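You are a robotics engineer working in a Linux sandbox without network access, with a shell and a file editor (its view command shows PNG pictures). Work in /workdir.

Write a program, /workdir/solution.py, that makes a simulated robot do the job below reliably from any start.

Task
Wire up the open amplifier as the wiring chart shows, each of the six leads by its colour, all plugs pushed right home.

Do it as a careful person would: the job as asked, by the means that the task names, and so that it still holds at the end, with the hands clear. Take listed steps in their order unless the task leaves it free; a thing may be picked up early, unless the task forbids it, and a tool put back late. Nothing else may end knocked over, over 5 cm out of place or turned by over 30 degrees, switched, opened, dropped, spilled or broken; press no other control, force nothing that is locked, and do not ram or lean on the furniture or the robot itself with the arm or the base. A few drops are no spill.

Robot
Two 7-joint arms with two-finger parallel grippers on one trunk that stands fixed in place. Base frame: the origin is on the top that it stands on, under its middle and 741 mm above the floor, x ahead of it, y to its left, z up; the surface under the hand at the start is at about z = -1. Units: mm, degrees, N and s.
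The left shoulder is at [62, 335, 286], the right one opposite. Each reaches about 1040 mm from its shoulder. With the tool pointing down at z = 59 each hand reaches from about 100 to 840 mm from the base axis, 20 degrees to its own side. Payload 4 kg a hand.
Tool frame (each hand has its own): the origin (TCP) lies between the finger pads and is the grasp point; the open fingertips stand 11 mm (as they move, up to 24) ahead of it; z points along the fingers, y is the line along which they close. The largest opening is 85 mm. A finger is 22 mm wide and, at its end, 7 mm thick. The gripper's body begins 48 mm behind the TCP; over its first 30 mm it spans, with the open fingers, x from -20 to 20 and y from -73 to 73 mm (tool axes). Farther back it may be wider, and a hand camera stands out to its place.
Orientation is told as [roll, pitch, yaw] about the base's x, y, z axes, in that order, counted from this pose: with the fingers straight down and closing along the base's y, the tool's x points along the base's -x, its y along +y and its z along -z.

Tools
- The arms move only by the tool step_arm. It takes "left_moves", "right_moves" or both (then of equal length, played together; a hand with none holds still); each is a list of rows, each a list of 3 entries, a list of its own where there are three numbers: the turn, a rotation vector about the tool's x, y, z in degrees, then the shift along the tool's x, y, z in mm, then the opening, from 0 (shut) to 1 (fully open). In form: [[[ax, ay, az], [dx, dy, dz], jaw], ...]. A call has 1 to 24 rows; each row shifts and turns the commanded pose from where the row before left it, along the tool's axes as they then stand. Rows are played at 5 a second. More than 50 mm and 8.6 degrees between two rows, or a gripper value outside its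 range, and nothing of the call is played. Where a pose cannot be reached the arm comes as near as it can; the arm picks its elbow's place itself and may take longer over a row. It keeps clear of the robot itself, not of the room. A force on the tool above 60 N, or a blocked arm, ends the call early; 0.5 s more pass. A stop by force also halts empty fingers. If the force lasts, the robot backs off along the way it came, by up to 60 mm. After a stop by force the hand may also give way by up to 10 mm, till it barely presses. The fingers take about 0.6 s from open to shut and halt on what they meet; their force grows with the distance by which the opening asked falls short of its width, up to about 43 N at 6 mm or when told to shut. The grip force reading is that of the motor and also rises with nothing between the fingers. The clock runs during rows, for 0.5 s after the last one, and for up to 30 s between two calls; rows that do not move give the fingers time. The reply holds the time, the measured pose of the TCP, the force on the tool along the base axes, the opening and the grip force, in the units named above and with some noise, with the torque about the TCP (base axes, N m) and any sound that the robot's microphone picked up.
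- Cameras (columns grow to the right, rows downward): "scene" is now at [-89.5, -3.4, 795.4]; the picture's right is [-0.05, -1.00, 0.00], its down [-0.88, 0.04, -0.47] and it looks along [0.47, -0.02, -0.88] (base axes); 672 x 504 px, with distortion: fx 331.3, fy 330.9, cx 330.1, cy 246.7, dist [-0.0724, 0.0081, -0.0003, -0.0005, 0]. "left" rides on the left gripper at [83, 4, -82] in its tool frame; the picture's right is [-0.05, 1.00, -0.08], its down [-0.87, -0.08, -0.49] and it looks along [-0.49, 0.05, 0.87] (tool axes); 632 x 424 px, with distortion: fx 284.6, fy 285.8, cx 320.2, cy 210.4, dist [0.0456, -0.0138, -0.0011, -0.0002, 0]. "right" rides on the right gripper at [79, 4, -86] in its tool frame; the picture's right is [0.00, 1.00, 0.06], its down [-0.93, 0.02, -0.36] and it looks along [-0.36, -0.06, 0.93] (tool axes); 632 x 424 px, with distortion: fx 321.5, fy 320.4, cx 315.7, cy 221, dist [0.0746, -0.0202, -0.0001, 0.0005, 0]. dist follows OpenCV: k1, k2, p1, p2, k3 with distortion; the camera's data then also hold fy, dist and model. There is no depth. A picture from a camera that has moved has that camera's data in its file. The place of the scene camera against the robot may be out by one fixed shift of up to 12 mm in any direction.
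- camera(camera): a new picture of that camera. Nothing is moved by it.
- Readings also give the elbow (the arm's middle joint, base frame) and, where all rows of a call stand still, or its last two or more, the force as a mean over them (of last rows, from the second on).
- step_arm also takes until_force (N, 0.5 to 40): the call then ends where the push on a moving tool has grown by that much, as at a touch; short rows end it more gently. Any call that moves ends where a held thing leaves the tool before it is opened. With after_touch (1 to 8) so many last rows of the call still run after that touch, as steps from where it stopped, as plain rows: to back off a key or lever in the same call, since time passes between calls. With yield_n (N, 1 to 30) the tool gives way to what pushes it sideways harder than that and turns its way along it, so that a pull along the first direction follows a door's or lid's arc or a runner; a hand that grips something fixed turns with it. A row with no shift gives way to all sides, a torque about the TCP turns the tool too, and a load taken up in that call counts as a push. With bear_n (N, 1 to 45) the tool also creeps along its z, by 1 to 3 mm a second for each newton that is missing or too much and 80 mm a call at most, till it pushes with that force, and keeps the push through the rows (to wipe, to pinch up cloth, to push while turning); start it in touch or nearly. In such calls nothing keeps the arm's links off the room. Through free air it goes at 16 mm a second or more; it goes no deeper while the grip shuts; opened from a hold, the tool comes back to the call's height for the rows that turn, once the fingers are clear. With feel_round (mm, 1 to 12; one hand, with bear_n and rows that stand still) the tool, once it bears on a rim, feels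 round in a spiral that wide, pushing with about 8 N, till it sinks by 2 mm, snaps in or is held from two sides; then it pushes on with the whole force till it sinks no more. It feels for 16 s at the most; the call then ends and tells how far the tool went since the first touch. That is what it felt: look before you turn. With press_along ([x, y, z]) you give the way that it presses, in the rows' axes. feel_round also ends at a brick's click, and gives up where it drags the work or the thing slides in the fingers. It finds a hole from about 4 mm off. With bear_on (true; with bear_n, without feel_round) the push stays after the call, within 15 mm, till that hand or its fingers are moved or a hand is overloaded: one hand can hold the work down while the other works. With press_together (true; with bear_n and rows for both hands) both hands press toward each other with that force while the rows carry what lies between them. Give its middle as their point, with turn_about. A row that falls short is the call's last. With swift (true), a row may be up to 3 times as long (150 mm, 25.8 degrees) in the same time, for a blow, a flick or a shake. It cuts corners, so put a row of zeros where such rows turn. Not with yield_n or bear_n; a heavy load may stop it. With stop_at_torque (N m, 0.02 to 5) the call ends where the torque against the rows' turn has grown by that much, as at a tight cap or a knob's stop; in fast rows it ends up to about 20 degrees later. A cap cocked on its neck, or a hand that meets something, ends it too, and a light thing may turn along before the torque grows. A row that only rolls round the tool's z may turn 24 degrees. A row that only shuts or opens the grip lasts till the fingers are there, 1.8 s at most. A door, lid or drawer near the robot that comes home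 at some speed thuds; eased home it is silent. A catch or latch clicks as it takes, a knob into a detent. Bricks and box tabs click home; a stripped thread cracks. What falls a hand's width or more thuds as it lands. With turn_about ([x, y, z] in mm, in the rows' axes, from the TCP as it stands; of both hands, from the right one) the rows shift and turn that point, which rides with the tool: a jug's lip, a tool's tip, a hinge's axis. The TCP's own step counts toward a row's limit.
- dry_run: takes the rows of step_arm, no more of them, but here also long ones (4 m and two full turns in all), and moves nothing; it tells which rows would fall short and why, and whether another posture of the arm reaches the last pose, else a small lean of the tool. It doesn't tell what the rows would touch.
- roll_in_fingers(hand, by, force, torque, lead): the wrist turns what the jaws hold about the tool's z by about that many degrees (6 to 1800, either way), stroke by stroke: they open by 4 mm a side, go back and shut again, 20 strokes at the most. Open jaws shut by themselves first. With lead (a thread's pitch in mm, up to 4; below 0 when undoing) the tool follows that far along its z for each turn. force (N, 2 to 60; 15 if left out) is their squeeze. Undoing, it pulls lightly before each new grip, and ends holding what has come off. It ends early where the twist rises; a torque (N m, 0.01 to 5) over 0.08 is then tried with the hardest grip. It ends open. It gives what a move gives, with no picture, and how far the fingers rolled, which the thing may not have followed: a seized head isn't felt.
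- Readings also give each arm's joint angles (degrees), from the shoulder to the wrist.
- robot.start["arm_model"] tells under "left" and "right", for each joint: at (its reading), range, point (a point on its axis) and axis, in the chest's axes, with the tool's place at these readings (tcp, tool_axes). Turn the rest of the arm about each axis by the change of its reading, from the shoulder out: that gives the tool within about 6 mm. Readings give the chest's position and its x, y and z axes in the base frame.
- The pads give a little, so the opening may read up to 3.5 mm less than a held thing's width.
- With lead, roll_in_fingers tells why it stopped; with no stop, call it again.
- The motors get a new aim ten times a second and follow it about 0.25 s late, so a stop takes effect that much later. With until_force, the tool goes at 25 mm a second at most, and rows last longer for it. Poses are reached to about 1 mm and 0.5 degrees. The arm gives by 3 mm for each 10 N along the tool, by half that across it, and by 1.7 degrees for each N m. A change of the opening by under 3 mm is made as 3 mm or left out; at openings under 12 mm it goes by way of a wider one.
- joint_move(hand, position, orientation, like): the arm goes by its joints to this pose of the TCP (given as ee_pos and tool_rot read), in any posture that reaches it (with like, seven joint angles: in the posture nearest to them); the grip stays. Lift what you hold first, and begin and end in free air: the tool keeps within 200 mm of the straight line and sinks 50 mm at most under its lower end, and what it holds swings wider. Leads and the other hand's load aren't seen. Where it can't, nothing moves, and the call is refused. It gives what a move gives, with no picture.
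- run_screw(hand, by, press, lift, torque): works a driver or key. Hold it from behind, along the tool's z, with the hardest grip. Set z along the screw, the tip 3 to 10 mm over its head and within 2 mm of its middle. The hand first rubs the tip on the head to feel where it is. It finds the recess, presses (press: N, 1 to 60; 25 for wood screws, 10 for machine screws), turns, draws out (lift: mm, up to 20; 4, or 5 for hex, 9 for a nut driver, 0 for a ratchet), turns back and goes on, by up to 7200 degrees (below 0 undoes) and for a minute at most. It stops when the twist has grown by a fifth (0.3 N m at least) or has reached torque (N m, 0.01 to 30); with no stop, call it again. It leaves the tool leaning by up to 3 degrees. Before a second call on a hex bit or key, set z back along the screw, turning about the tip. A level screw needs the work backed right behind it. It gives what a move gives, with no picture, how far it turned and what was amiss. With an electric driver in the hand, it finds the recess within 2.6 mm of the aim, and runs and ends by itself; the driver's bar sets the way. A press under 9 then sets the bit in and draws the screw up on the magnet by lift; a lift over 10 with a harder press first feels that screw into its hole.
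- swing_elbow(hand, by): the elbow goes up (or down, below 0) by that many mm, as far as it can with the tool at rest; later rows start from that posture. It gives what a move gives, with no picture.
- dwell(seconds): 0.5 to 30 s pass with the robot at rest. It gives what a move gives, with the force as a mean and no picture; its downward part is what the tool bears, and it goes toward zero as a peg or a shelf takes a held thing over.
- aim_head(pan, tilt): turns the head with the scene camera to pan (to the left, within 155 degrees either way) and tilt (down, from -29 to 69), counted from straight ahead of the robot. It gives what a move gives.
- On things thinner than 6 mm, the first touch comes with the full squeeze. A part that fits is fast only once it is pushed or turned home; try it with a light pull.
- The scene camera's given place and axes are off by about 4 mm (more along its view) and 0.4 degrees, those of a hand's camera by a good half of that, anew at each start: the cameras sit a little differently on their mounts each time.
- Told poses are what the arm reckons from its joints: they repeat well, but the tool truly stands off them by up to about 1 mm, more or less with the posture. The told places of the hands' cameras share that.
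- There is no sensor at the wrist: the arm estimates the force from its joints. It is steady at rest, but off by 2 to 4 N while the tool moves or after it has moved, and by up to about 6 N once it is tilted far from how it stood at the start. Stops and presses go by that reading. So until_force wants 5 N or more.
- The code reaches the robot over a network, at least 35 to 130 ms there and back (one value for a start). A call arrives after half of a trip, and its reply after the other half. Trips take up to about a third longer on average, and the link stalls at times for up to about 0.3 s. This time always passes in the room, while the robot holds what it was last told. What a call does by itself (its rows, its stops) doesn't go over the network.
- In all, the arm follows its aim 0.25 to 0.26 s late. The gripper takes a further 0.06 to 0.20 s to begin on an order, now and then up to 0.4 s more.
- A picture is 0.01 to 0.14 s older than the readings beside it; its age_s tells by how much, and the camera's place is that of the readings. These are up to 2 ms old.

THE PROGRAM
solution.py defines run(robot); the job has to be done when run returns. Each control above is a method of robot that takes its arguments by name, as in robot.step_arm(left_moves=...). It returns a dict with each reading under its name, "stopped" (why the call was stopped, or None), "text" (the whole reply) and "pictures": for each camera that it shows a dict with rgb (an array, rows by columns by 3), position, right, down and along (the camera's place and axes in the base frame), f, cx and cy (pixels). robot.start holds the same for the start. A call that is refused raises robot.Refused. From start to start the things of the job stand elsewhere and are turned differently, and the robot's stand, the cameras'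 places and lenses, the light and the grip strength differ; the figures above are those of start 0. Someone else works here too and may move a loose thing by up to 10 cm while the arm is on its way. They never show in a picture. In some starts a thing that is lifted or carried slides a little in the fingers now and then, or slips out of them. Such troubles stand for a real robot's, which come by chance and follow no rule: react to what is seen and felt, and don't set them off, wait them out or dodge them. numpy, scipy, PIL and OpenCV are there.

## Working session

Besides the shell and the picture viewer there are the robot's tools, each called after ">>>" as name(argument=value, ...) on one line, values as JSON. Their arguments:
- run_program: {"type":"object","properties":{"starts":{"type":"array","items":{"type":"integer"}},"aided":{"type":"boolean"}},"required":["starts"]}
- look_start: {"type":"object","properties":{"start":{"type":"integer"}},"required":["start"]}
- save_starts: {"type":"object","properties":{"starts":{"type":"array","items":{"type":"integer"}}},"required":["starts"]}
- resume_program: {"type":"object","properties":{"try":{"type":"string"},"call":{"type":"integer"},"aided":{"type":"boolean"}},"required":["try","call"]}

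Start 0 reads:
time: 0.0
left_ee_pos: [549.7, 459.0, 256.7]
left_tool_rot: [-0.2, -0.1, 0.3]
left_contact_force: [0.0, 0.0, 0.0]
left_ft_torque: [0.0, 0.0, 0.0]
left_finger_gap: 85.1
left_grasp_force: 0.1
left_joint angles: [19.1, 39.3, 63.9, 78.6, -35.1, 83.1, -136.9]
left_elbow: [318.8, 250.0, 608.1]
right_ee_pos: [374.4, -33.8, 275.7]
right_tool_rot: [0.0, 0.0, 0.0]
right_contact_force: [0.0, 0.0, 0.0]
right_ft_torque: [0.0, 0.0, 0.0]
right_finger_gap: 85.1
right_grasp_force: 0.1
right_joint angles: [38.3, 18.8, -6.7, 89.7, 2.3, 71.6, 134.7]
right_elbow: [169.1, -250.0, 683.9]
chest position: [0.0, 0.0, 285.8]
chest axes: [[1.0, 0.0, 0.0], [0.0, 1.0, 0.0], [0.0, 0.0, 1.0]]
head pan, tilt: [-2.7, 61.9]
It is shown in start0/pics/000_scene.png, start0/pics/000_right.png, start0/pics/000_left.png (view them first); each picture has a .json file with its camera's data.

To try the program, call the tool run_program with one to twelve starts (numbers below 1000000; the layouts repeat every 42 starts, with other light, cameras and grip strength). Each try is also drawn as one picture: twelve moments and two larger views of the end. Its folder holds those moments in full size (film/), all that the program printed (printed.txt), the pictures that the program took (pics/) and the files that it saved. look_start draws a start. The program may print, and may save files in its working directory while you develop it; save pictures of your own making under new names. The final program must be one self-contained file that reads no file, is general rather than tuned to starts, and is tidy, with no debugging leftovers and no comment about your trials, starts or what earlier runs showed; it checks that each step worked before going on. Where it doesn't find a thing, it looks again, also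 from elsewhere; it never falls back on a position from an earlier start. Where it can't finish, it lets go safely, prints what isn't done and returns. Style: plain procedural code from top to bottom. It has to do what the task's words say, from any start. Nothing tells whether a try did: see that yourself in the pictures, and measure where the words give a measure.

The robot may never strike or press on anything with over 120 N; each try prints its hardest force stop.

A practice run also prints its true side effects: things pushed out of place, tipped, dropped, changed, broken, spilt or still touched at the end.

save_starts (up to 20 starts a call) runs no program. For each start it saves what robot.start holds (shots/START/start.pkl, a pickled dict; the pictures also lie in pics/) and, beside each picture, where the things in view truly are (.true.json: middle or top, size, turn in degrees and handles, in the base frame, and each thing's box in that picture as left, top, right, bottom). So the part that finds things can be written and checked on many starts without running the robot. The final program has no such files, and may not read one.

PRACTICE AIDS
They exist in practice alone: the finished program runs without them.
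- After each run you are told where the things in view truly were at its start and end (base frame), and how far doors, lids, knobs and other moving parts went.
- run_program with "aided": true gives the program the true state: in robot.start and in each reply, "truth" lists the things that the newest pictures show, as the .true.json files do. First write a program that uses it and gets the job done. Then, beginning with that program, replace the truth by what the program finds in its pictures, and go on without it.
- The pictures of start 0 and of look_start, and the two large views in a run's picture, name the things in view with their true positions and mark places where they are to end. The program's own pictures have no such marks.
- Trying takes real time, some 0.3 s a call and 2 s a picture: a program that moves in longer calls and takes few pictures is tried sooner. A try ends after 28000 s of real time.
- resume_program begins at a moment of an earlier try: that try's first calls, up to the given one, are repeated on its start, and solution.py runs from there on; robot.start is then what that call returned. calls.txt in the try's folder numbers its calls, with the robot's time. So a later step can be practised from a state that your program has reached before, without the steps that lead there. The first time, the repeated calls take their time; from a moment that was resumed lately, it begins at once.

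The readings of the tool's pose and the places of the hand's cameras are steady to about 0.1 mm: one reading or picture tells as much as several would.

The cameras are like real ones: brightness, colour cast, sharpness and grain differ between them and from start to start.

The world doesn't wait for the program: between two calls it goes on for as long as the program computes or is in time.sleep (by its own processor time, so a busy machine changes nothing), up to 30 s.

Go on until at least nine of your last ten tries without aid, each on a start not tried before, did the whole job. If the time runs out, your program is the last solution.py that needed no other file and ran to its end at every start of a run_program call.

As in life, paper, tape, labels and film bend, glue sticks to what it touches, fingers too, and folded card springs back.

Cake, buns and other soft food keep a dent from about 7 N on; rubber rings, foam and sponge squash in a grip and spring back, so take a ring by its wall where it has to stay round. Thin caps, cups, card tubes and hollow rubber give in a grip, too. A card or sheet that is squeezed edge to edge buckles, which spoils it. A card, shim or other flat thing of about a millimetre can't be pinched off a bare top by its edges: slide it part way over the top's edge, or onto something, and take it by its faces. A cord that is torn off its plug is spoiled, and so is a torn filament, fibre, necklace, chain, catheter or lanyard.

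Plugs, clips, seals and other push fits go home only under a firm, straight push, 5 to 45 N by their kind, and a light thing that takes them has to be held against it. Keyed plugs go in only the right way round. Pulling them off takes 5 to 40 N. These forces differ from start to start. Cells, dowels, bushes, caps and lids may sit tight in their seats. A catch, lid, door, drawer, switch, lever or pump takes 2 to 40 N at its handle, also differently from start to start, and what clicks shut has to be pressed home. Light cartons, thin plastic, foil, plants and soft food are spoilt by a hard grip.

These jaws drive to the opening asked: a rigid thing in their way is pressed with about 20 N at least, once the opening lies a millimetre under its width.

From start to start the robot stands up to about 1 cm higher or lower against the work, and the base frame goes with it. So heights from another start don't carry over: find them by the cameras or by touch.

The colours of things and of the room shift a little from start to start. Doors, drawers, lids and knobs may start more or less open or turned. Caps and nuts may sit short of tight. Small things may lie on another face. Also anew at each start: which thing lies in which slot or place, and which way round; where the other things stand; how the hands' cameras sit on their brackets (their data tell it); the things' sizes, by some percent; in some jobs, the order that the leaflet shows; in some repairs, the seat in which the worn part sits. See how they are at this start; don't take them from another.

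```bash
cd /workdir; ls -laR . | head -50; cat start0/pics/*.json; nproc; free -g
```

```text
.:
total 16
drwxr-xr-x  4 agent agent 4096 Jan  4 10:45 .
drwxr-xr-x 22 root  root  4096 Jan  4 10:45 ..
drwxr-xr-x  2 agent agent 4096 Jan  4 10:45 pics
drwxr-xr-x  3 agent agent 4096 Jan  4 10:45 start0

./pics:
total 8
drwxr-xr-x 2 agent agent 4096 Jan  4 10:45 .
drwxr-xr-x 4 agent agent 4096 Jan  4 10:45 ..

./start0:
total 12
drwxr-xr-x 3 agent agent 4096 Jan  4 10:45 .
drwxr-xr-x 4 agent agent 4096 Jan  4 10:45 ..
drwxr-xr-x 2 agent agent 4096 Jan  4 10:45 pics

./start0/pics:
total 1076
drwxr-xr-x 2 agent agent   4096 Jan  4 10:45 .
drwxr-xr-x 3 agent agent   4096 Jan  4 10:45 ..
-rw-r--r-- 1 agent agent    275 Jan  1  1970 000_left.json
-rw-r--r-- 1 agent agent 295384 Jan  1  1970 000_left.png
-rw-r--r-- 1 agent agent    275 Jan  1  1970 000_right.json
-rw-r--r-- 1 agent agent 384004 Jan  1  1970 000_right.png
-rw-r--r-- 1 agent agent    275 Jan  1  1970 000_scene.json
-rw-r--r-- 1 agent agent 397108 Jan  1  1970 000_scene.png
{"position": [466.2, 462.7, 338.5], "right": [0.0448, 0.9959, 0.0787], "down": [0.8698, -0.0776, 0.4874], "along": [0.4915, 0.0466, -0.8696], "f": 284.6, "cx": 320.2, "cy": 210.4, "fy": 285.8, "dist": [0.0456, -0.0138, -0.0011, -0.0002, 0], "model": "radial", "age_s": 0.042}{"position": [293.8, -29.7, 361.6], "right": [0.0001, 0.9982, -0.0607], "down": [0.9328, 0.0217, 0.3598], "along": [0.3605, -0.0567, -0.9311], "f": 321.5, "cx": 315.7, "cy": 221.0, "fy": 320.4, "dist": [0.0746, -0.0202, -0.0001, 0.0005, 0], "model": "radial", "age_s": 0.023}{"position": [-89.5, -3.4, 795.4], "right": [-0.0477, -0.9989, 0.0], "down": [-0.8815, 0.0421, -0.4703], "along": [0.4698, -0.0224, -0.8825], "f": 331.3, "cx": 330.1, "cy": 246.7, "fy": 330.9, "dist": [-0.0724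, 0.0081, -0.0003, -0.0005, 0], "model": "radial", "age_s": 0.038}2
               total        used        free      shared  buff/cache   available
Mem:               3           0           3           0           0           3
Swap:              0           0           0
```

View /workdir/start0/pics/000_scene.png

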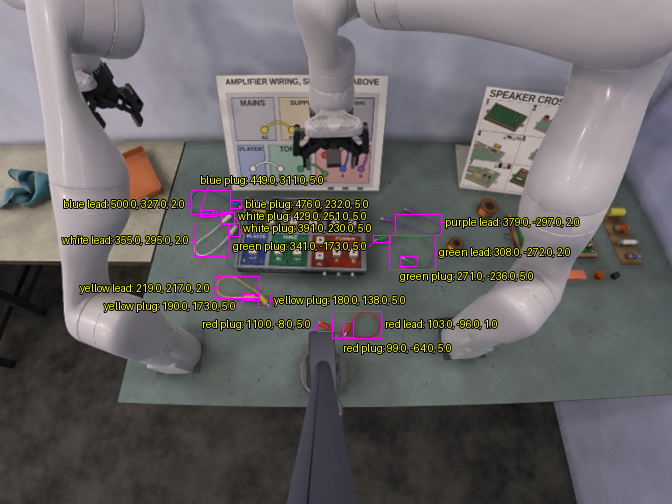

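View /workdir/start0/pics/000_right.png

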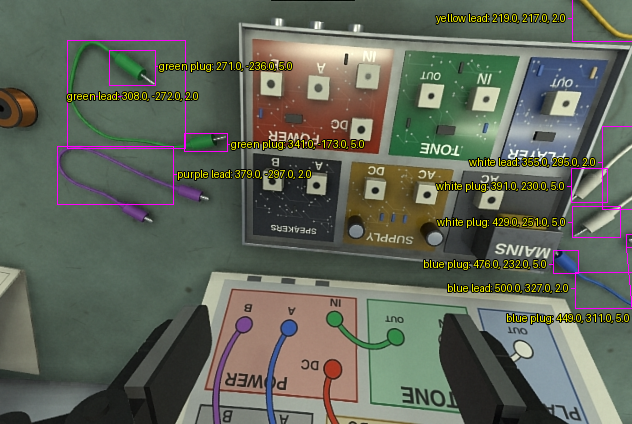

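View /workdir/start0/pics/000_left.png

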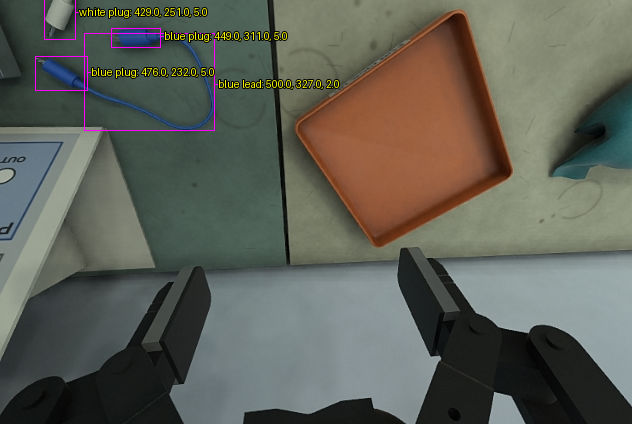

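>>> save_starts(starts=[0,1,2,3,4,5,6,7,8,9,10,11,12,13,14,15,16,17,18,19])

```text
shots/0: start.pkl, pics/000_scene.true.json, pics/000_right.true.json, pics/000_left.true.json
shots/1: start.pkl, pics/000_scene.true.json, pics/000_right.true.json, pics/000_left.true.json
shots/2: start.pkl, pics/000_scene.true.json, pics/000_right.true.json, pics/000_left.true.json
shots/3: start.pkl, pics/000_scene.true.json, pics/000_right.true.json, pics/000_left.true.json
shots/4: start.pkl, pics/000_scene.true.json, pics/000_right.true.json, pics/000_left.true.json
shots/5: start.pkl, pics/000_scene.true.json, pics/000_right.true.json, pics/000_left.true.json
shots/6: start.pkl, pics/000_scene.true.json, pics/000_right.true.json, pics/000_left.true.json
shots/7: start.pkl, pics/000_scene.true.json, pics/000_right.true.json, pics/000_left.true.json
shots/8: start.pkl, pics/000_scene.true.json, pics/000_right.true.json, pics/000_left.true.json
shots/9: start.pkl, pics/000_scene.true.json, pics/000_right.true.json, pics/000_left.true.json
shots/10: start.pkl, pics/000_scene.true.json, pics/000_right.true.json, pics/000_left.true.json
shots/11: start.pkl, pics/000_scene.true.json, pics/000_right.true.json, pics/000_left.true.json
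shots/12: start.pkl, pics/000_scene.true.json, pics/000_right.true.json, pics/000_left.true.json
shots/13: start.pkl, pics/000_scene.true.json, pics/000_right.true.json, pics/000_left.true.json
shots/14: start.pkl, pics/000_scene.true.json, pics/000_right.true.json, pics/000_left.true.json
shots/15: start.pkl, pics/000_scene.true.json, pics/000_right.true.json, pics/000_left.true.json
shots/16: start.pkl, pics/000_scene.true.json, pics/000_right.true.json, pics/000_left.true.json
shots/17: start.pkl, pics/000_scene.true.json, pics/000_right.true.json, pics/000_left.true.json
shots/18: start.pkl, pics/000_scene.true.json, pics/000_right.true.json, pics/000_left.true.json
shots/19: start.pkl, pics/000_scene.true.json, pics/000_right.true.json, pics/000_left.true.json
```

>>> look_start(start=1)

```text
time: 0.0
left_ee_pos: [506.0, 319.0, 320.8]
left_tool_rot: [0.3, 0.0, -0.3]
left_contact_force: [0.0, 0.0, 0.0]
left_ft_torque: [0.0, 0.0, 0.0]
left_finger_gap: 85.2
left_grasp_force: 0.1
left_joint angles: [-39.7, 39.3, -80.0, 79.3, 38.8, 92.2, 144.5]
left_elbow: [254.1, 505.0, 614.9]
right_ee_pos: [448.3, -100.8, 302.1]
right_tool_rot: [0.0, 0.0, 0.0]
right_contact_force: [0.0, 0.0, 0.0]
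right_ft_torque: [0.0, 0.0, 0.0]
right_finger_gap: 85.2
right_grasp_force: 0.2
right_joint angles: [10.4, 23.0, -30.0, 81.9, 11.5, 78.2, 139.2]
right_elbow: [220.0, -307.0, 674.9]
chest position: [-0.2, 0.0, 285.9]
chest axes: [[1.0, 0.0, 0.0], [0.0, 1.0, 0.0], [0.0, 0.0, 1.0]]
head pan, tilt: [-13.9, 62.0]
pictures: runs/002_start1/pics/000_scene.png, runs/002_start1/pics/000_right.png, runs/002_start1/pics/000_left.png
```

```bash
cd /workdir; ls; cat shots/0/pics/000_scene.true.json; echo; cat shots/0/pics/000_right.true.json; echo; python3 -c "
import pickle
s=pickle.load(open('shots/0/start.pkl','rb'))
for k,v in s.items():
    if k=='pictures':
        for c,p in v.items(): print(c,{a:(b if a!='rgb' else b.shape) for a,b in p.items()})
    else: print(k,repr(v))
"; python3 -c "import cv2,scipy,numpy,sys;print(cv2.__version__,scipy.__version__,numpy.__version__,sys.version)"; pip list 2>/dev/null
```

```text
pics
runs
shots
start0
{"time_s": 0.0, "things": [{"name": "yellow lead", "centre": [219.0, 217.0, 2.0], "corners": [[196.0, 151.0, 5.0], [196.0, 151.0, 5.0], [251.0, 237.0, 0.0], [220.0, 261.0, 1.0]], "top_z": 5.0, "box": [216, 276, 259, 298]}, {"name": "yellow plug", "centre": [190.0, 173.0, 5.0], "size": [13.0, 13.0, 43.0], "yaw": 163.0, "tilt": 90, "foot_top_z": [-1.0, 12.0], "box": [242, 294, 259, 300]}, {"name": "yellow plug", "centre": [180.0, 138.0, 5.0], "size": [13.0, 13.0, 43.0], "yaw": -49.0, "tilt": 90, "foot_top_z": [-2.0, 12.0], "box": [258, 293, 270, 307]}, {"name": "red lead", "centre": [103.0, -96.0, 1.0], "corners": [[90.0, -38.0, 3.0], [100.0, -140.0, 1.0], [138.0, -117.0, 0.0], [98.0, -24.0, 5.0]], "top_z": 5.0, "box": [332, 311, 381, 338]}, {"name": "red plug", "centre": [110.0, -8.0, 5.0], "size": [13.0, 13.0, 43.0], "yaw": 142.0, "tilt":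 90, "foot_top_z": [-2.0, 12.0], "box": [317, 321, 333, 331]}, {"name": "red plug", "centre": [99.0, -64.0, 5.0], "size": [13.0, 13.0, 43.0], "yaw": -132.0, "tilt": 91, "foot_top_z": [-2.0, 13.0], "box": [343, 321, 353, 337]}, {"name": "white lead", "centre": [355.0, 295.0, 2.0], "corners": [[316.0, 313.0, 0.0], [372.0, 242.0, 5.0], [413.0, 267.0, 5.0], [341.0, 335.0, 0.0]], "top_z": 5.0, "box": [195, 223, 229, 256]}, {"name": "white plug", "centre": [391.0, 230.0, 5.0], "size": [13.0, 13.0, 47.0], "yaw": 87.0, "tilt": 90, "foot_top_z": [-1.0, 12.0], "box": [228, 223, 239, 236]}, {"name": "white plug", "centre": [429.0, 251.0, 5.0], "size": [13.0, 13.0, 47.0], "yaw": -138.0, "tilt": 90, "foot_top_z": [-2.0, 12.0], "box": [221, 212, 234, 224]}, {"name": "green lead", "centre": [308.0, -272.0, 2.0], "corners": [[248.0, -268.0, 4.0], [295.0, -311.0, 0.0], [340.0, -279.0, 0.0], [345.0, -195.0, 5.0]], "top_z": 5.0, "box": [389, 235, 435, 269]}, {"name": "green plug", "centre": [271.0, -236.0, 5.0], "size": [13.0, 13.0, 47.0], "yaw": -37.0, "tilt": 90, "foot_top_z": [-2.0, 13.0], "box": [400, 256, 417, 266]}, {"name": "green plug", "centre": [341.0, -173.0, 5.0], "size": [13.0, 13.0, 47.0], "yaw": 20.0, "tilt": 90, "foot_top_z": [-1.0, 12.0], "box": [373, 235, 390, 242]}, {"name": "blue lead", "centre": [500.0, 327.0, 2.0], "corners": [[449.0, 348.0, 4.0], [489.0, 247.0, 5.0], [534.0, 323.0, 1.0], [515.0, 367.0, 0.0]], "top_z": 5.0, "box": [191, 190, 230, 214]}, {"name": "blue plug", "centre": [449.0, 311.0, 5.0], "size": [13.0, 13.0, 43.0], "yaw": -180.0, "tilt": 90, "foot_top_z": [-2.0, 13.0], "box": [200, 210, 216, 216]}, {"name": "blue plug", "centre": [476.0, 232.0, 5.0], "size": [13.0, 13.0, 43.0], "yaw": 138.0, "tilt": 90, "foot_top_z": [-2.0, 12.0], "box": [230, 200, 241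, 208]}, {"name": "purple lead", "centre": [379.0, -297.0, 2.0], "corners": [[353.0, -333.0, 1.0], [379.0, -346.0, 0.0], [394.0, -217.0, 5.0], [394.0, -217.0, 5.0]], "top_z": 5.0, "box": [395, 214, 441, 235]}]}
{"time_s": 0.0, "things": [{"name": "yellow lead", "centre": [219.0, 217.0, 2.0], "corners": [[196.0, 151.0, 5.0], [196.0, 151.0, 5.0], [251.0, 237.0, 0.0], [220.0, 261.0, 1.0]], "top_z": 5.0, "box": [572, -8, 660, 41]}, {"name": "yellow plug", "centre": [190.0, 173.0, 5.0], "size": [13.0, 13.0, 43.0], "yaw": 163.0, "tilt": 90, "foot_top_z": [-1.0, 12.0]}, {"name": "yellow plug", "centre": [180.0, 138.0, 5.0], "size": [13.0, 13.0, 43.0], "yaw": -49.0, "tilt": 90, "foot_top_z": [-2.0, 12.0]}, {"name": "red lead", "centre": [103.0, -96.0, 1.0], "corners": [[90.0, -38.0, 3.0], [100.0, -140.0, 1.0], [138.0, -117.0, 0.0], [98.0, -24.0, 5.0]], "top_z": 5.0}, {"name": "red plug", "centre": [110.0, -8.0, 5.0], "size": [13.0, 13.0, 43.0], "yaw": 142.0, "tilt": 90, "foot_top_z": [-2.0, 12.0]}, {"name": "red plug", "centre": [99.0, -64.0, 5.0], "size": [13.0, 13.0, 43.0], "yaw": -132.0, "tilt": 91, "foot_top_z": [-2.0, 13.0]}, {"name": "white lead", "centre": [355.0, 295.0, 2.0], "corners": [[316.0, 313.0, 0.0], [372.0, 242.0, 5.0], [413.0, 267.0, 5.0], [341.0, 335.0, 0.0]], "top_z": 5.0, "box": [602, 126, 657, 209]}, {"name": "white plug", "centre": [391.0, 230.0, 5.0], "size": [13.0, 13.0, 47.0], "yaw": 87.0, "tilt": 90, "foot_top_z": [-1.0, 12.0], "box": [571, 168, 607, 202]}, {"name": "white plug", "centre": [429.0, 251.0, 5.0], "size": [13.0, 13.0, 47.0], "yaw": -138.0, "tilt": 90, "foot_top_z": [-2.0, 12.0], "box": [572, 206, 620, 237]}, {"name": "green lead", "centre": [308.0, -272.0, 2.0], "corners": [[248.0, -268.0, 4.0], [295.0, -311.0, 0.0], [340.0, -279.0, 0.0],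 [345.0, -195.0, 5.0]], "top_z": 5.0, "box": [67, 40, 185, 148]}, {"name": "green plug", "centre": [271.0, -236.0, 5.0], "size": [13.0, 13.0, 47.0], "yaw": -37.0, "tilt": 90, "foot_top_z": [-2.0, 13.0], "box": [109, 50, 155, 85]}, {"name": "green plug", "centre": [341.0, -173.0, 5.0], "size": [13.0, 13.0, 47.0], "yaw": 20.0, "tilt": 90, "foot_top_z": [-1.0, 12.0], "box": [184, 133, 227, 151]}, {"name": "blue lead", "centre": [500.0, 327.0, 2.0], "corners": [[449.0, 348.0, 4.0], [489.0, 247.0, 5.0], [534.0, 323.0, 1.0], [515.0, 367.0, 0.0]], "top_z": 5.0, "box": [575, 272, 657, 308]}, {"name": "blue plug", "centre": [449.0, 311.0, 5.0], "size": [13.0, 13.0, 43.0], "yaw": -180.0, "tilt": 90, "foot_top_z": [-2.0, 13.0], "box": [626, 234, 657, 247]}, {"name": "blue plug", "centre": [476.0, 232.0, 5.0], "size": [13.0, 13.0, 43.0], "yaw": 138.0, "tilt": 90, "foot_top_z": [-2.0, 12.0], "box": [553, 250, 578, 273]}, {"name": "purple lead", "centre": [379.0, -297.0, 2.0], "corners": [[353.0, -333.0, 1.0], [379.0, -346.0, 0.0], [394.0, -217.0, 5.0], [394.0, -217.0, 5.0]], "top_z": 5.0, "box": [57, 146, 173, 204]}]}
stopped None
text 'time: 0.0\nleft_ee_pos: [549.7, 459.0, 256.7]\nleft_tool_rot: [-0.2, -0.1, 0.3]\nleft_contact_force: [0.0, 0.0, 0.0]\nleft_ft_torque: [0.0, 0.0, 0.0]\nleft_finger_gap: 85.1\nleft_grasp_force: 0.1\nleft_joint angles: [19.1, 39.3, 63.9, 78.6, -35.1, 83.1, -136.9]\nleft_elbow: [318.8, 250.0, 608.1]\nright_ee_pos: [374.4, -33.8, 275.7]\nright_tool_rot: [0.0, 0.0, 0.0]\nright_contact_force: [0.0, 0.0, 0.0]\nright_ft_torque: [0.0, 0.0, 0.0]\nright_finger_gap: 85.1\nright_grasp_force: 0.1\nright_joint angles: [38.3, 18.8, -6.7, 89.7, 2.3, 71.6, 134.7]\nright_elbow: [169.1, -250.0, 683.9]\nchest position: [0.0, 0.0, 285.8]\nchest axes: [[1.0, 0.0, 0.0], [0.0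, 1.0, 0.0], [0.0, 0.0, 1.0]]\nhead pan, tilt: [-2.7, 61.9]'
time 0.0
left_ee_pos [549.7, 459.0, 256.7]
left_tool_rot [-0.2, -0.1, 0.3]
left_contact_force [0.0, 0.0, 0.0]
left_ft_torque [0.0, 0.0, 0.0]
left_finger_gap 85.1
left_grasp_force 0.1
left_joint angles [19.1, 39.3, 63.9, 78.6, -35.1, 83.1, -136.9]
left_elbow [318.8, 250.0, 608.1]
right_ee_pos [374.4, -33.8, 275.7]
right_tool_rot [0.0, 0.0, 0.0]
right_contact_force [0.0, 0.0, 0.0]
right_ft_torque [0.0, 0.0, 0.0]
right_finger_gap 85.1
right_grasp_force 0.1
right_joint angles [38.3, 18.8, -6.7, 89.7, 2.3, 71.6, 134.7]
right_elbow [169.1, -250.0, 683.9]
chest position [0.0, 0.0, 285.8]
chest axes [[1.0, 0.0, 0.0], [0.0, 1.0, 0.0], [0.0, 0.0, 1.0]]
head pan, tilt [-2.7, 61.9]
scene {'position': array([-89.5,  -3.4, 795.4]), 'right': array([-0.0477, -0.9989,  0.    ]), 'down': array([-0.8815,  0.0421, -0.4703]), 'along': array([ 0.4698, -0.0224, -0.8825]), 'f': 331.3, 'cx': 330.1, 'cy': 246.7, 'fy': 330.9, 'dist': array([-0.0724,  0.0081, -0.0003, -0.0005,  0.    ]), 'model': 'radial', 'age_s': 0.038, 'rgb': (504, 672, 3)}
right {'position': array([293.8, -29.7, 361.6]), 'right': array([ 1.000e-04,  9.982e-01, -6.070e-02]), 'down': array([0.9328, 0.0217, 0.3598]), 'along': array([ 0.3605, -0.0567, -0.9311]), 'f': 321.5, 'cx': 315.7, 'cy': 221.0, 'fy': 320.4, 'dist': array([ 0.0746, -0.0202, -0.0001,  0.0005,  0.    ]), 'model': 'radial', 'age_s': 0.023, 'rgb': (424, 632, 3)}
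left {'position': array([466.2, 462.7, 338.5]), 'right': array([0.0448, 0.9959, 0.0787]), 'down': array([ 0.8698, -0.0776,  0.4874]), 'along': array([ 0.4915,  0.0466, -0.8696]), 'f': 284.6, 'cx': 320.2, 'cy': 210.4, 'fy': 285.8, 'dist': array([ 0.0456, -0.0138, -0.0011, -0.0002,  0.    ]), 'model': 'radial', 'age_s': 0.042, 'rgb': (424, 632, 3)}
arm_model {'left': {'at': [19.11, 39.31, 63.94, 78.63, -35.13, 83.15, -136.86], 'range': [[-175.0, 175.0], [-126.0, 126.0], [-175.0, 175.0], [2.0, 145.0], [-175.0, 175.0], [-117.0, 117.0], [-175.0, 175.0]], 'point': [[60.0, 330.0, -128.3], [61.8, 335.1, 0.0], [189.8, 297.5, 162.8], [319.0, 249.7, 321.9], [472.6, 387.8, 293.2], [549.1, 460.0, 280.5], [549.4, 459.4, 113.0]], 'axis': [[0.0, 0.0, -1.0], [0.3274, 0.9449, 0.0], [0.5986, -0.2074, 0.7737], [-0.5129, 0.6427, 0.5692], [0.7212, 0.6822, -0.1204], [-0.6874, 0.7263, -0.0026], [0.001, -0.0026, -1.0]], 'slides': [False, False, False, False, False, False, False], 'tcp': [549.5, 459.0, -29.0], 'tool_axes': [[-1.0, -0.0049, -0.001], [-0.0049, 1.0, -0.0026], [0.001, -0.0026, -1.0]]}, 'right': {'at': [38.33, 18.85, -6.65, 89.73, 2.29, 71.56, 134.69], 'range': [[-175.0, 175.0], [-126.0, 126.0], [-175.0, 175.0], [2.0, 145.0], [-175.0, 175.0], [-117.0, 117.0], [-175.0, 175.0]], 'point': [[60.0, -330.0, -128.3], [63.3, -334.2, 0.0], [120.6, -297.1, 199.1], [169.4, -250.4, 398.5], [303.9, -105.2, 332.8], [374.4, -33.6, 299.3], [374.4, -33.5, 131.8]], 'axis': [[0.0, 0.0, 1.0], [-0.6202, 0.7845, 0.0], [-0.2534, -0.2004, -0.9464], [-0.702, 0.7112, 0.0374], [-0.6667, -0.6748, 0.3164], [-0.7115, 0.7027, -0.0005], [-0.0003, 0.0003, 1.0]], 'slides': [False, False, False, False, False, False, False], 'tcp': [374.4, -33.6, -10.2], 'tool_axes': [[-1.0, -0.0008, -0.0003], [-0.0008, 1.0, -0.0003], [0.0003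, -0.0003, -1.0]]}}
4.12.0 1.16.1 2.3.5 3.13.15 (main, Aug  5 2026, 12:25:43) [GCC 15.3.0]
```

View /workdir/runs/002_start1/pics/000_scene.png

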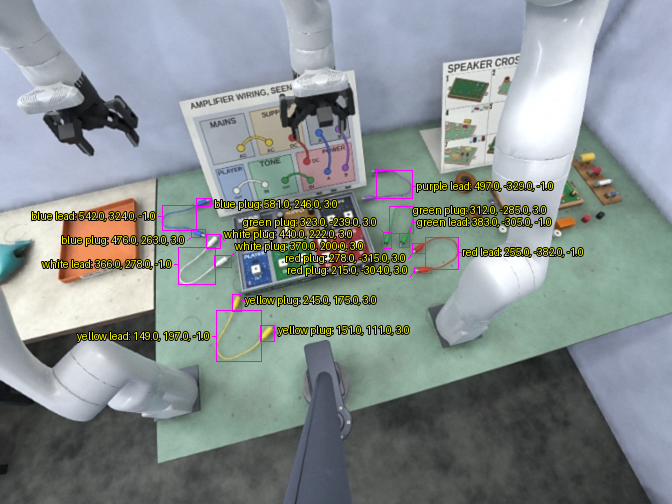

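View /workdir/runs/002_start1/pics/000_right.png

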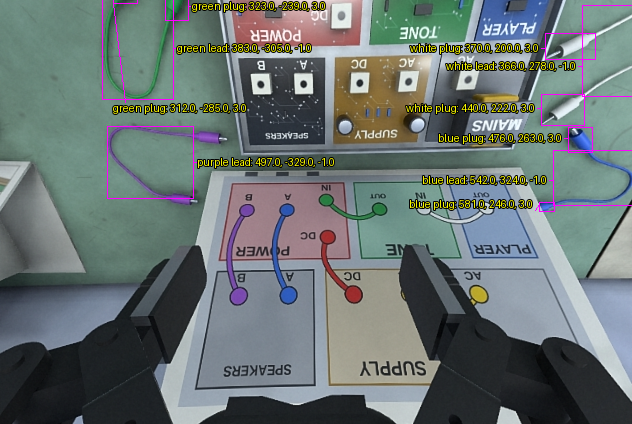

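```bash
cd /workdir; mkdir -p dev; cat > dev/mont.py <<'E'
import sys,cv2,numpy as np
def mont(ims,cols,out):
    h=max(i.shape[0] for i in ims);w=max(i.shape[1] for i in ims)
    rows=(len(ims)+cols-1)//cols
    M=np.zeros((rows*h,cols*w,3),np.uint8)
    for k,i in enumerate(ims):
        M[k//cols*h:k//cols*h+i.shape[0],k%cols*w:k%cols*w+i.shape[1]]=i
    cv2.imwrite(out,M)
if __name__=='__main__':
    out=sys.argv[1];cols=int(sys.argv[2]);sc=float(sys.argv[3])
    ims=[]
    for f in sys.argv[4:]:
        i=cv2.imread(f); i=cv2.resize(i,None,fx=sc,fy=sc,interpolation=cv2.INTER_CUBIC if sc>1 else cv2.INTER_AREA)
        cv2.putText(i,f[-28:],(2,12),0,0.4,(0,255,255),1); ims.append(i)
    mont(ims,cols,out)
E
python3 - <<'E'
import sys;sys.path.insert(0,'dev')
from mont import *
import pickle
for b in range(2):
    ims=[]
    for s in range(b*10,b*10+10):
        i=pickle.load(open(f'shots/{s}/start.pkl','rb'))['pictures']['scene']['rgb'][:,:,::-1][30:420,100:580].copy()
        i=cv2.resize(i,None,fx=1.05,fy=1.05)
        cv2.putText(i,str(s),(2,20),0,0.7,(0,255,255),2)
        ims.append(i)
    mont(ims,4,f'dev/m{b}.png')
E
```

```text
(no output)
```

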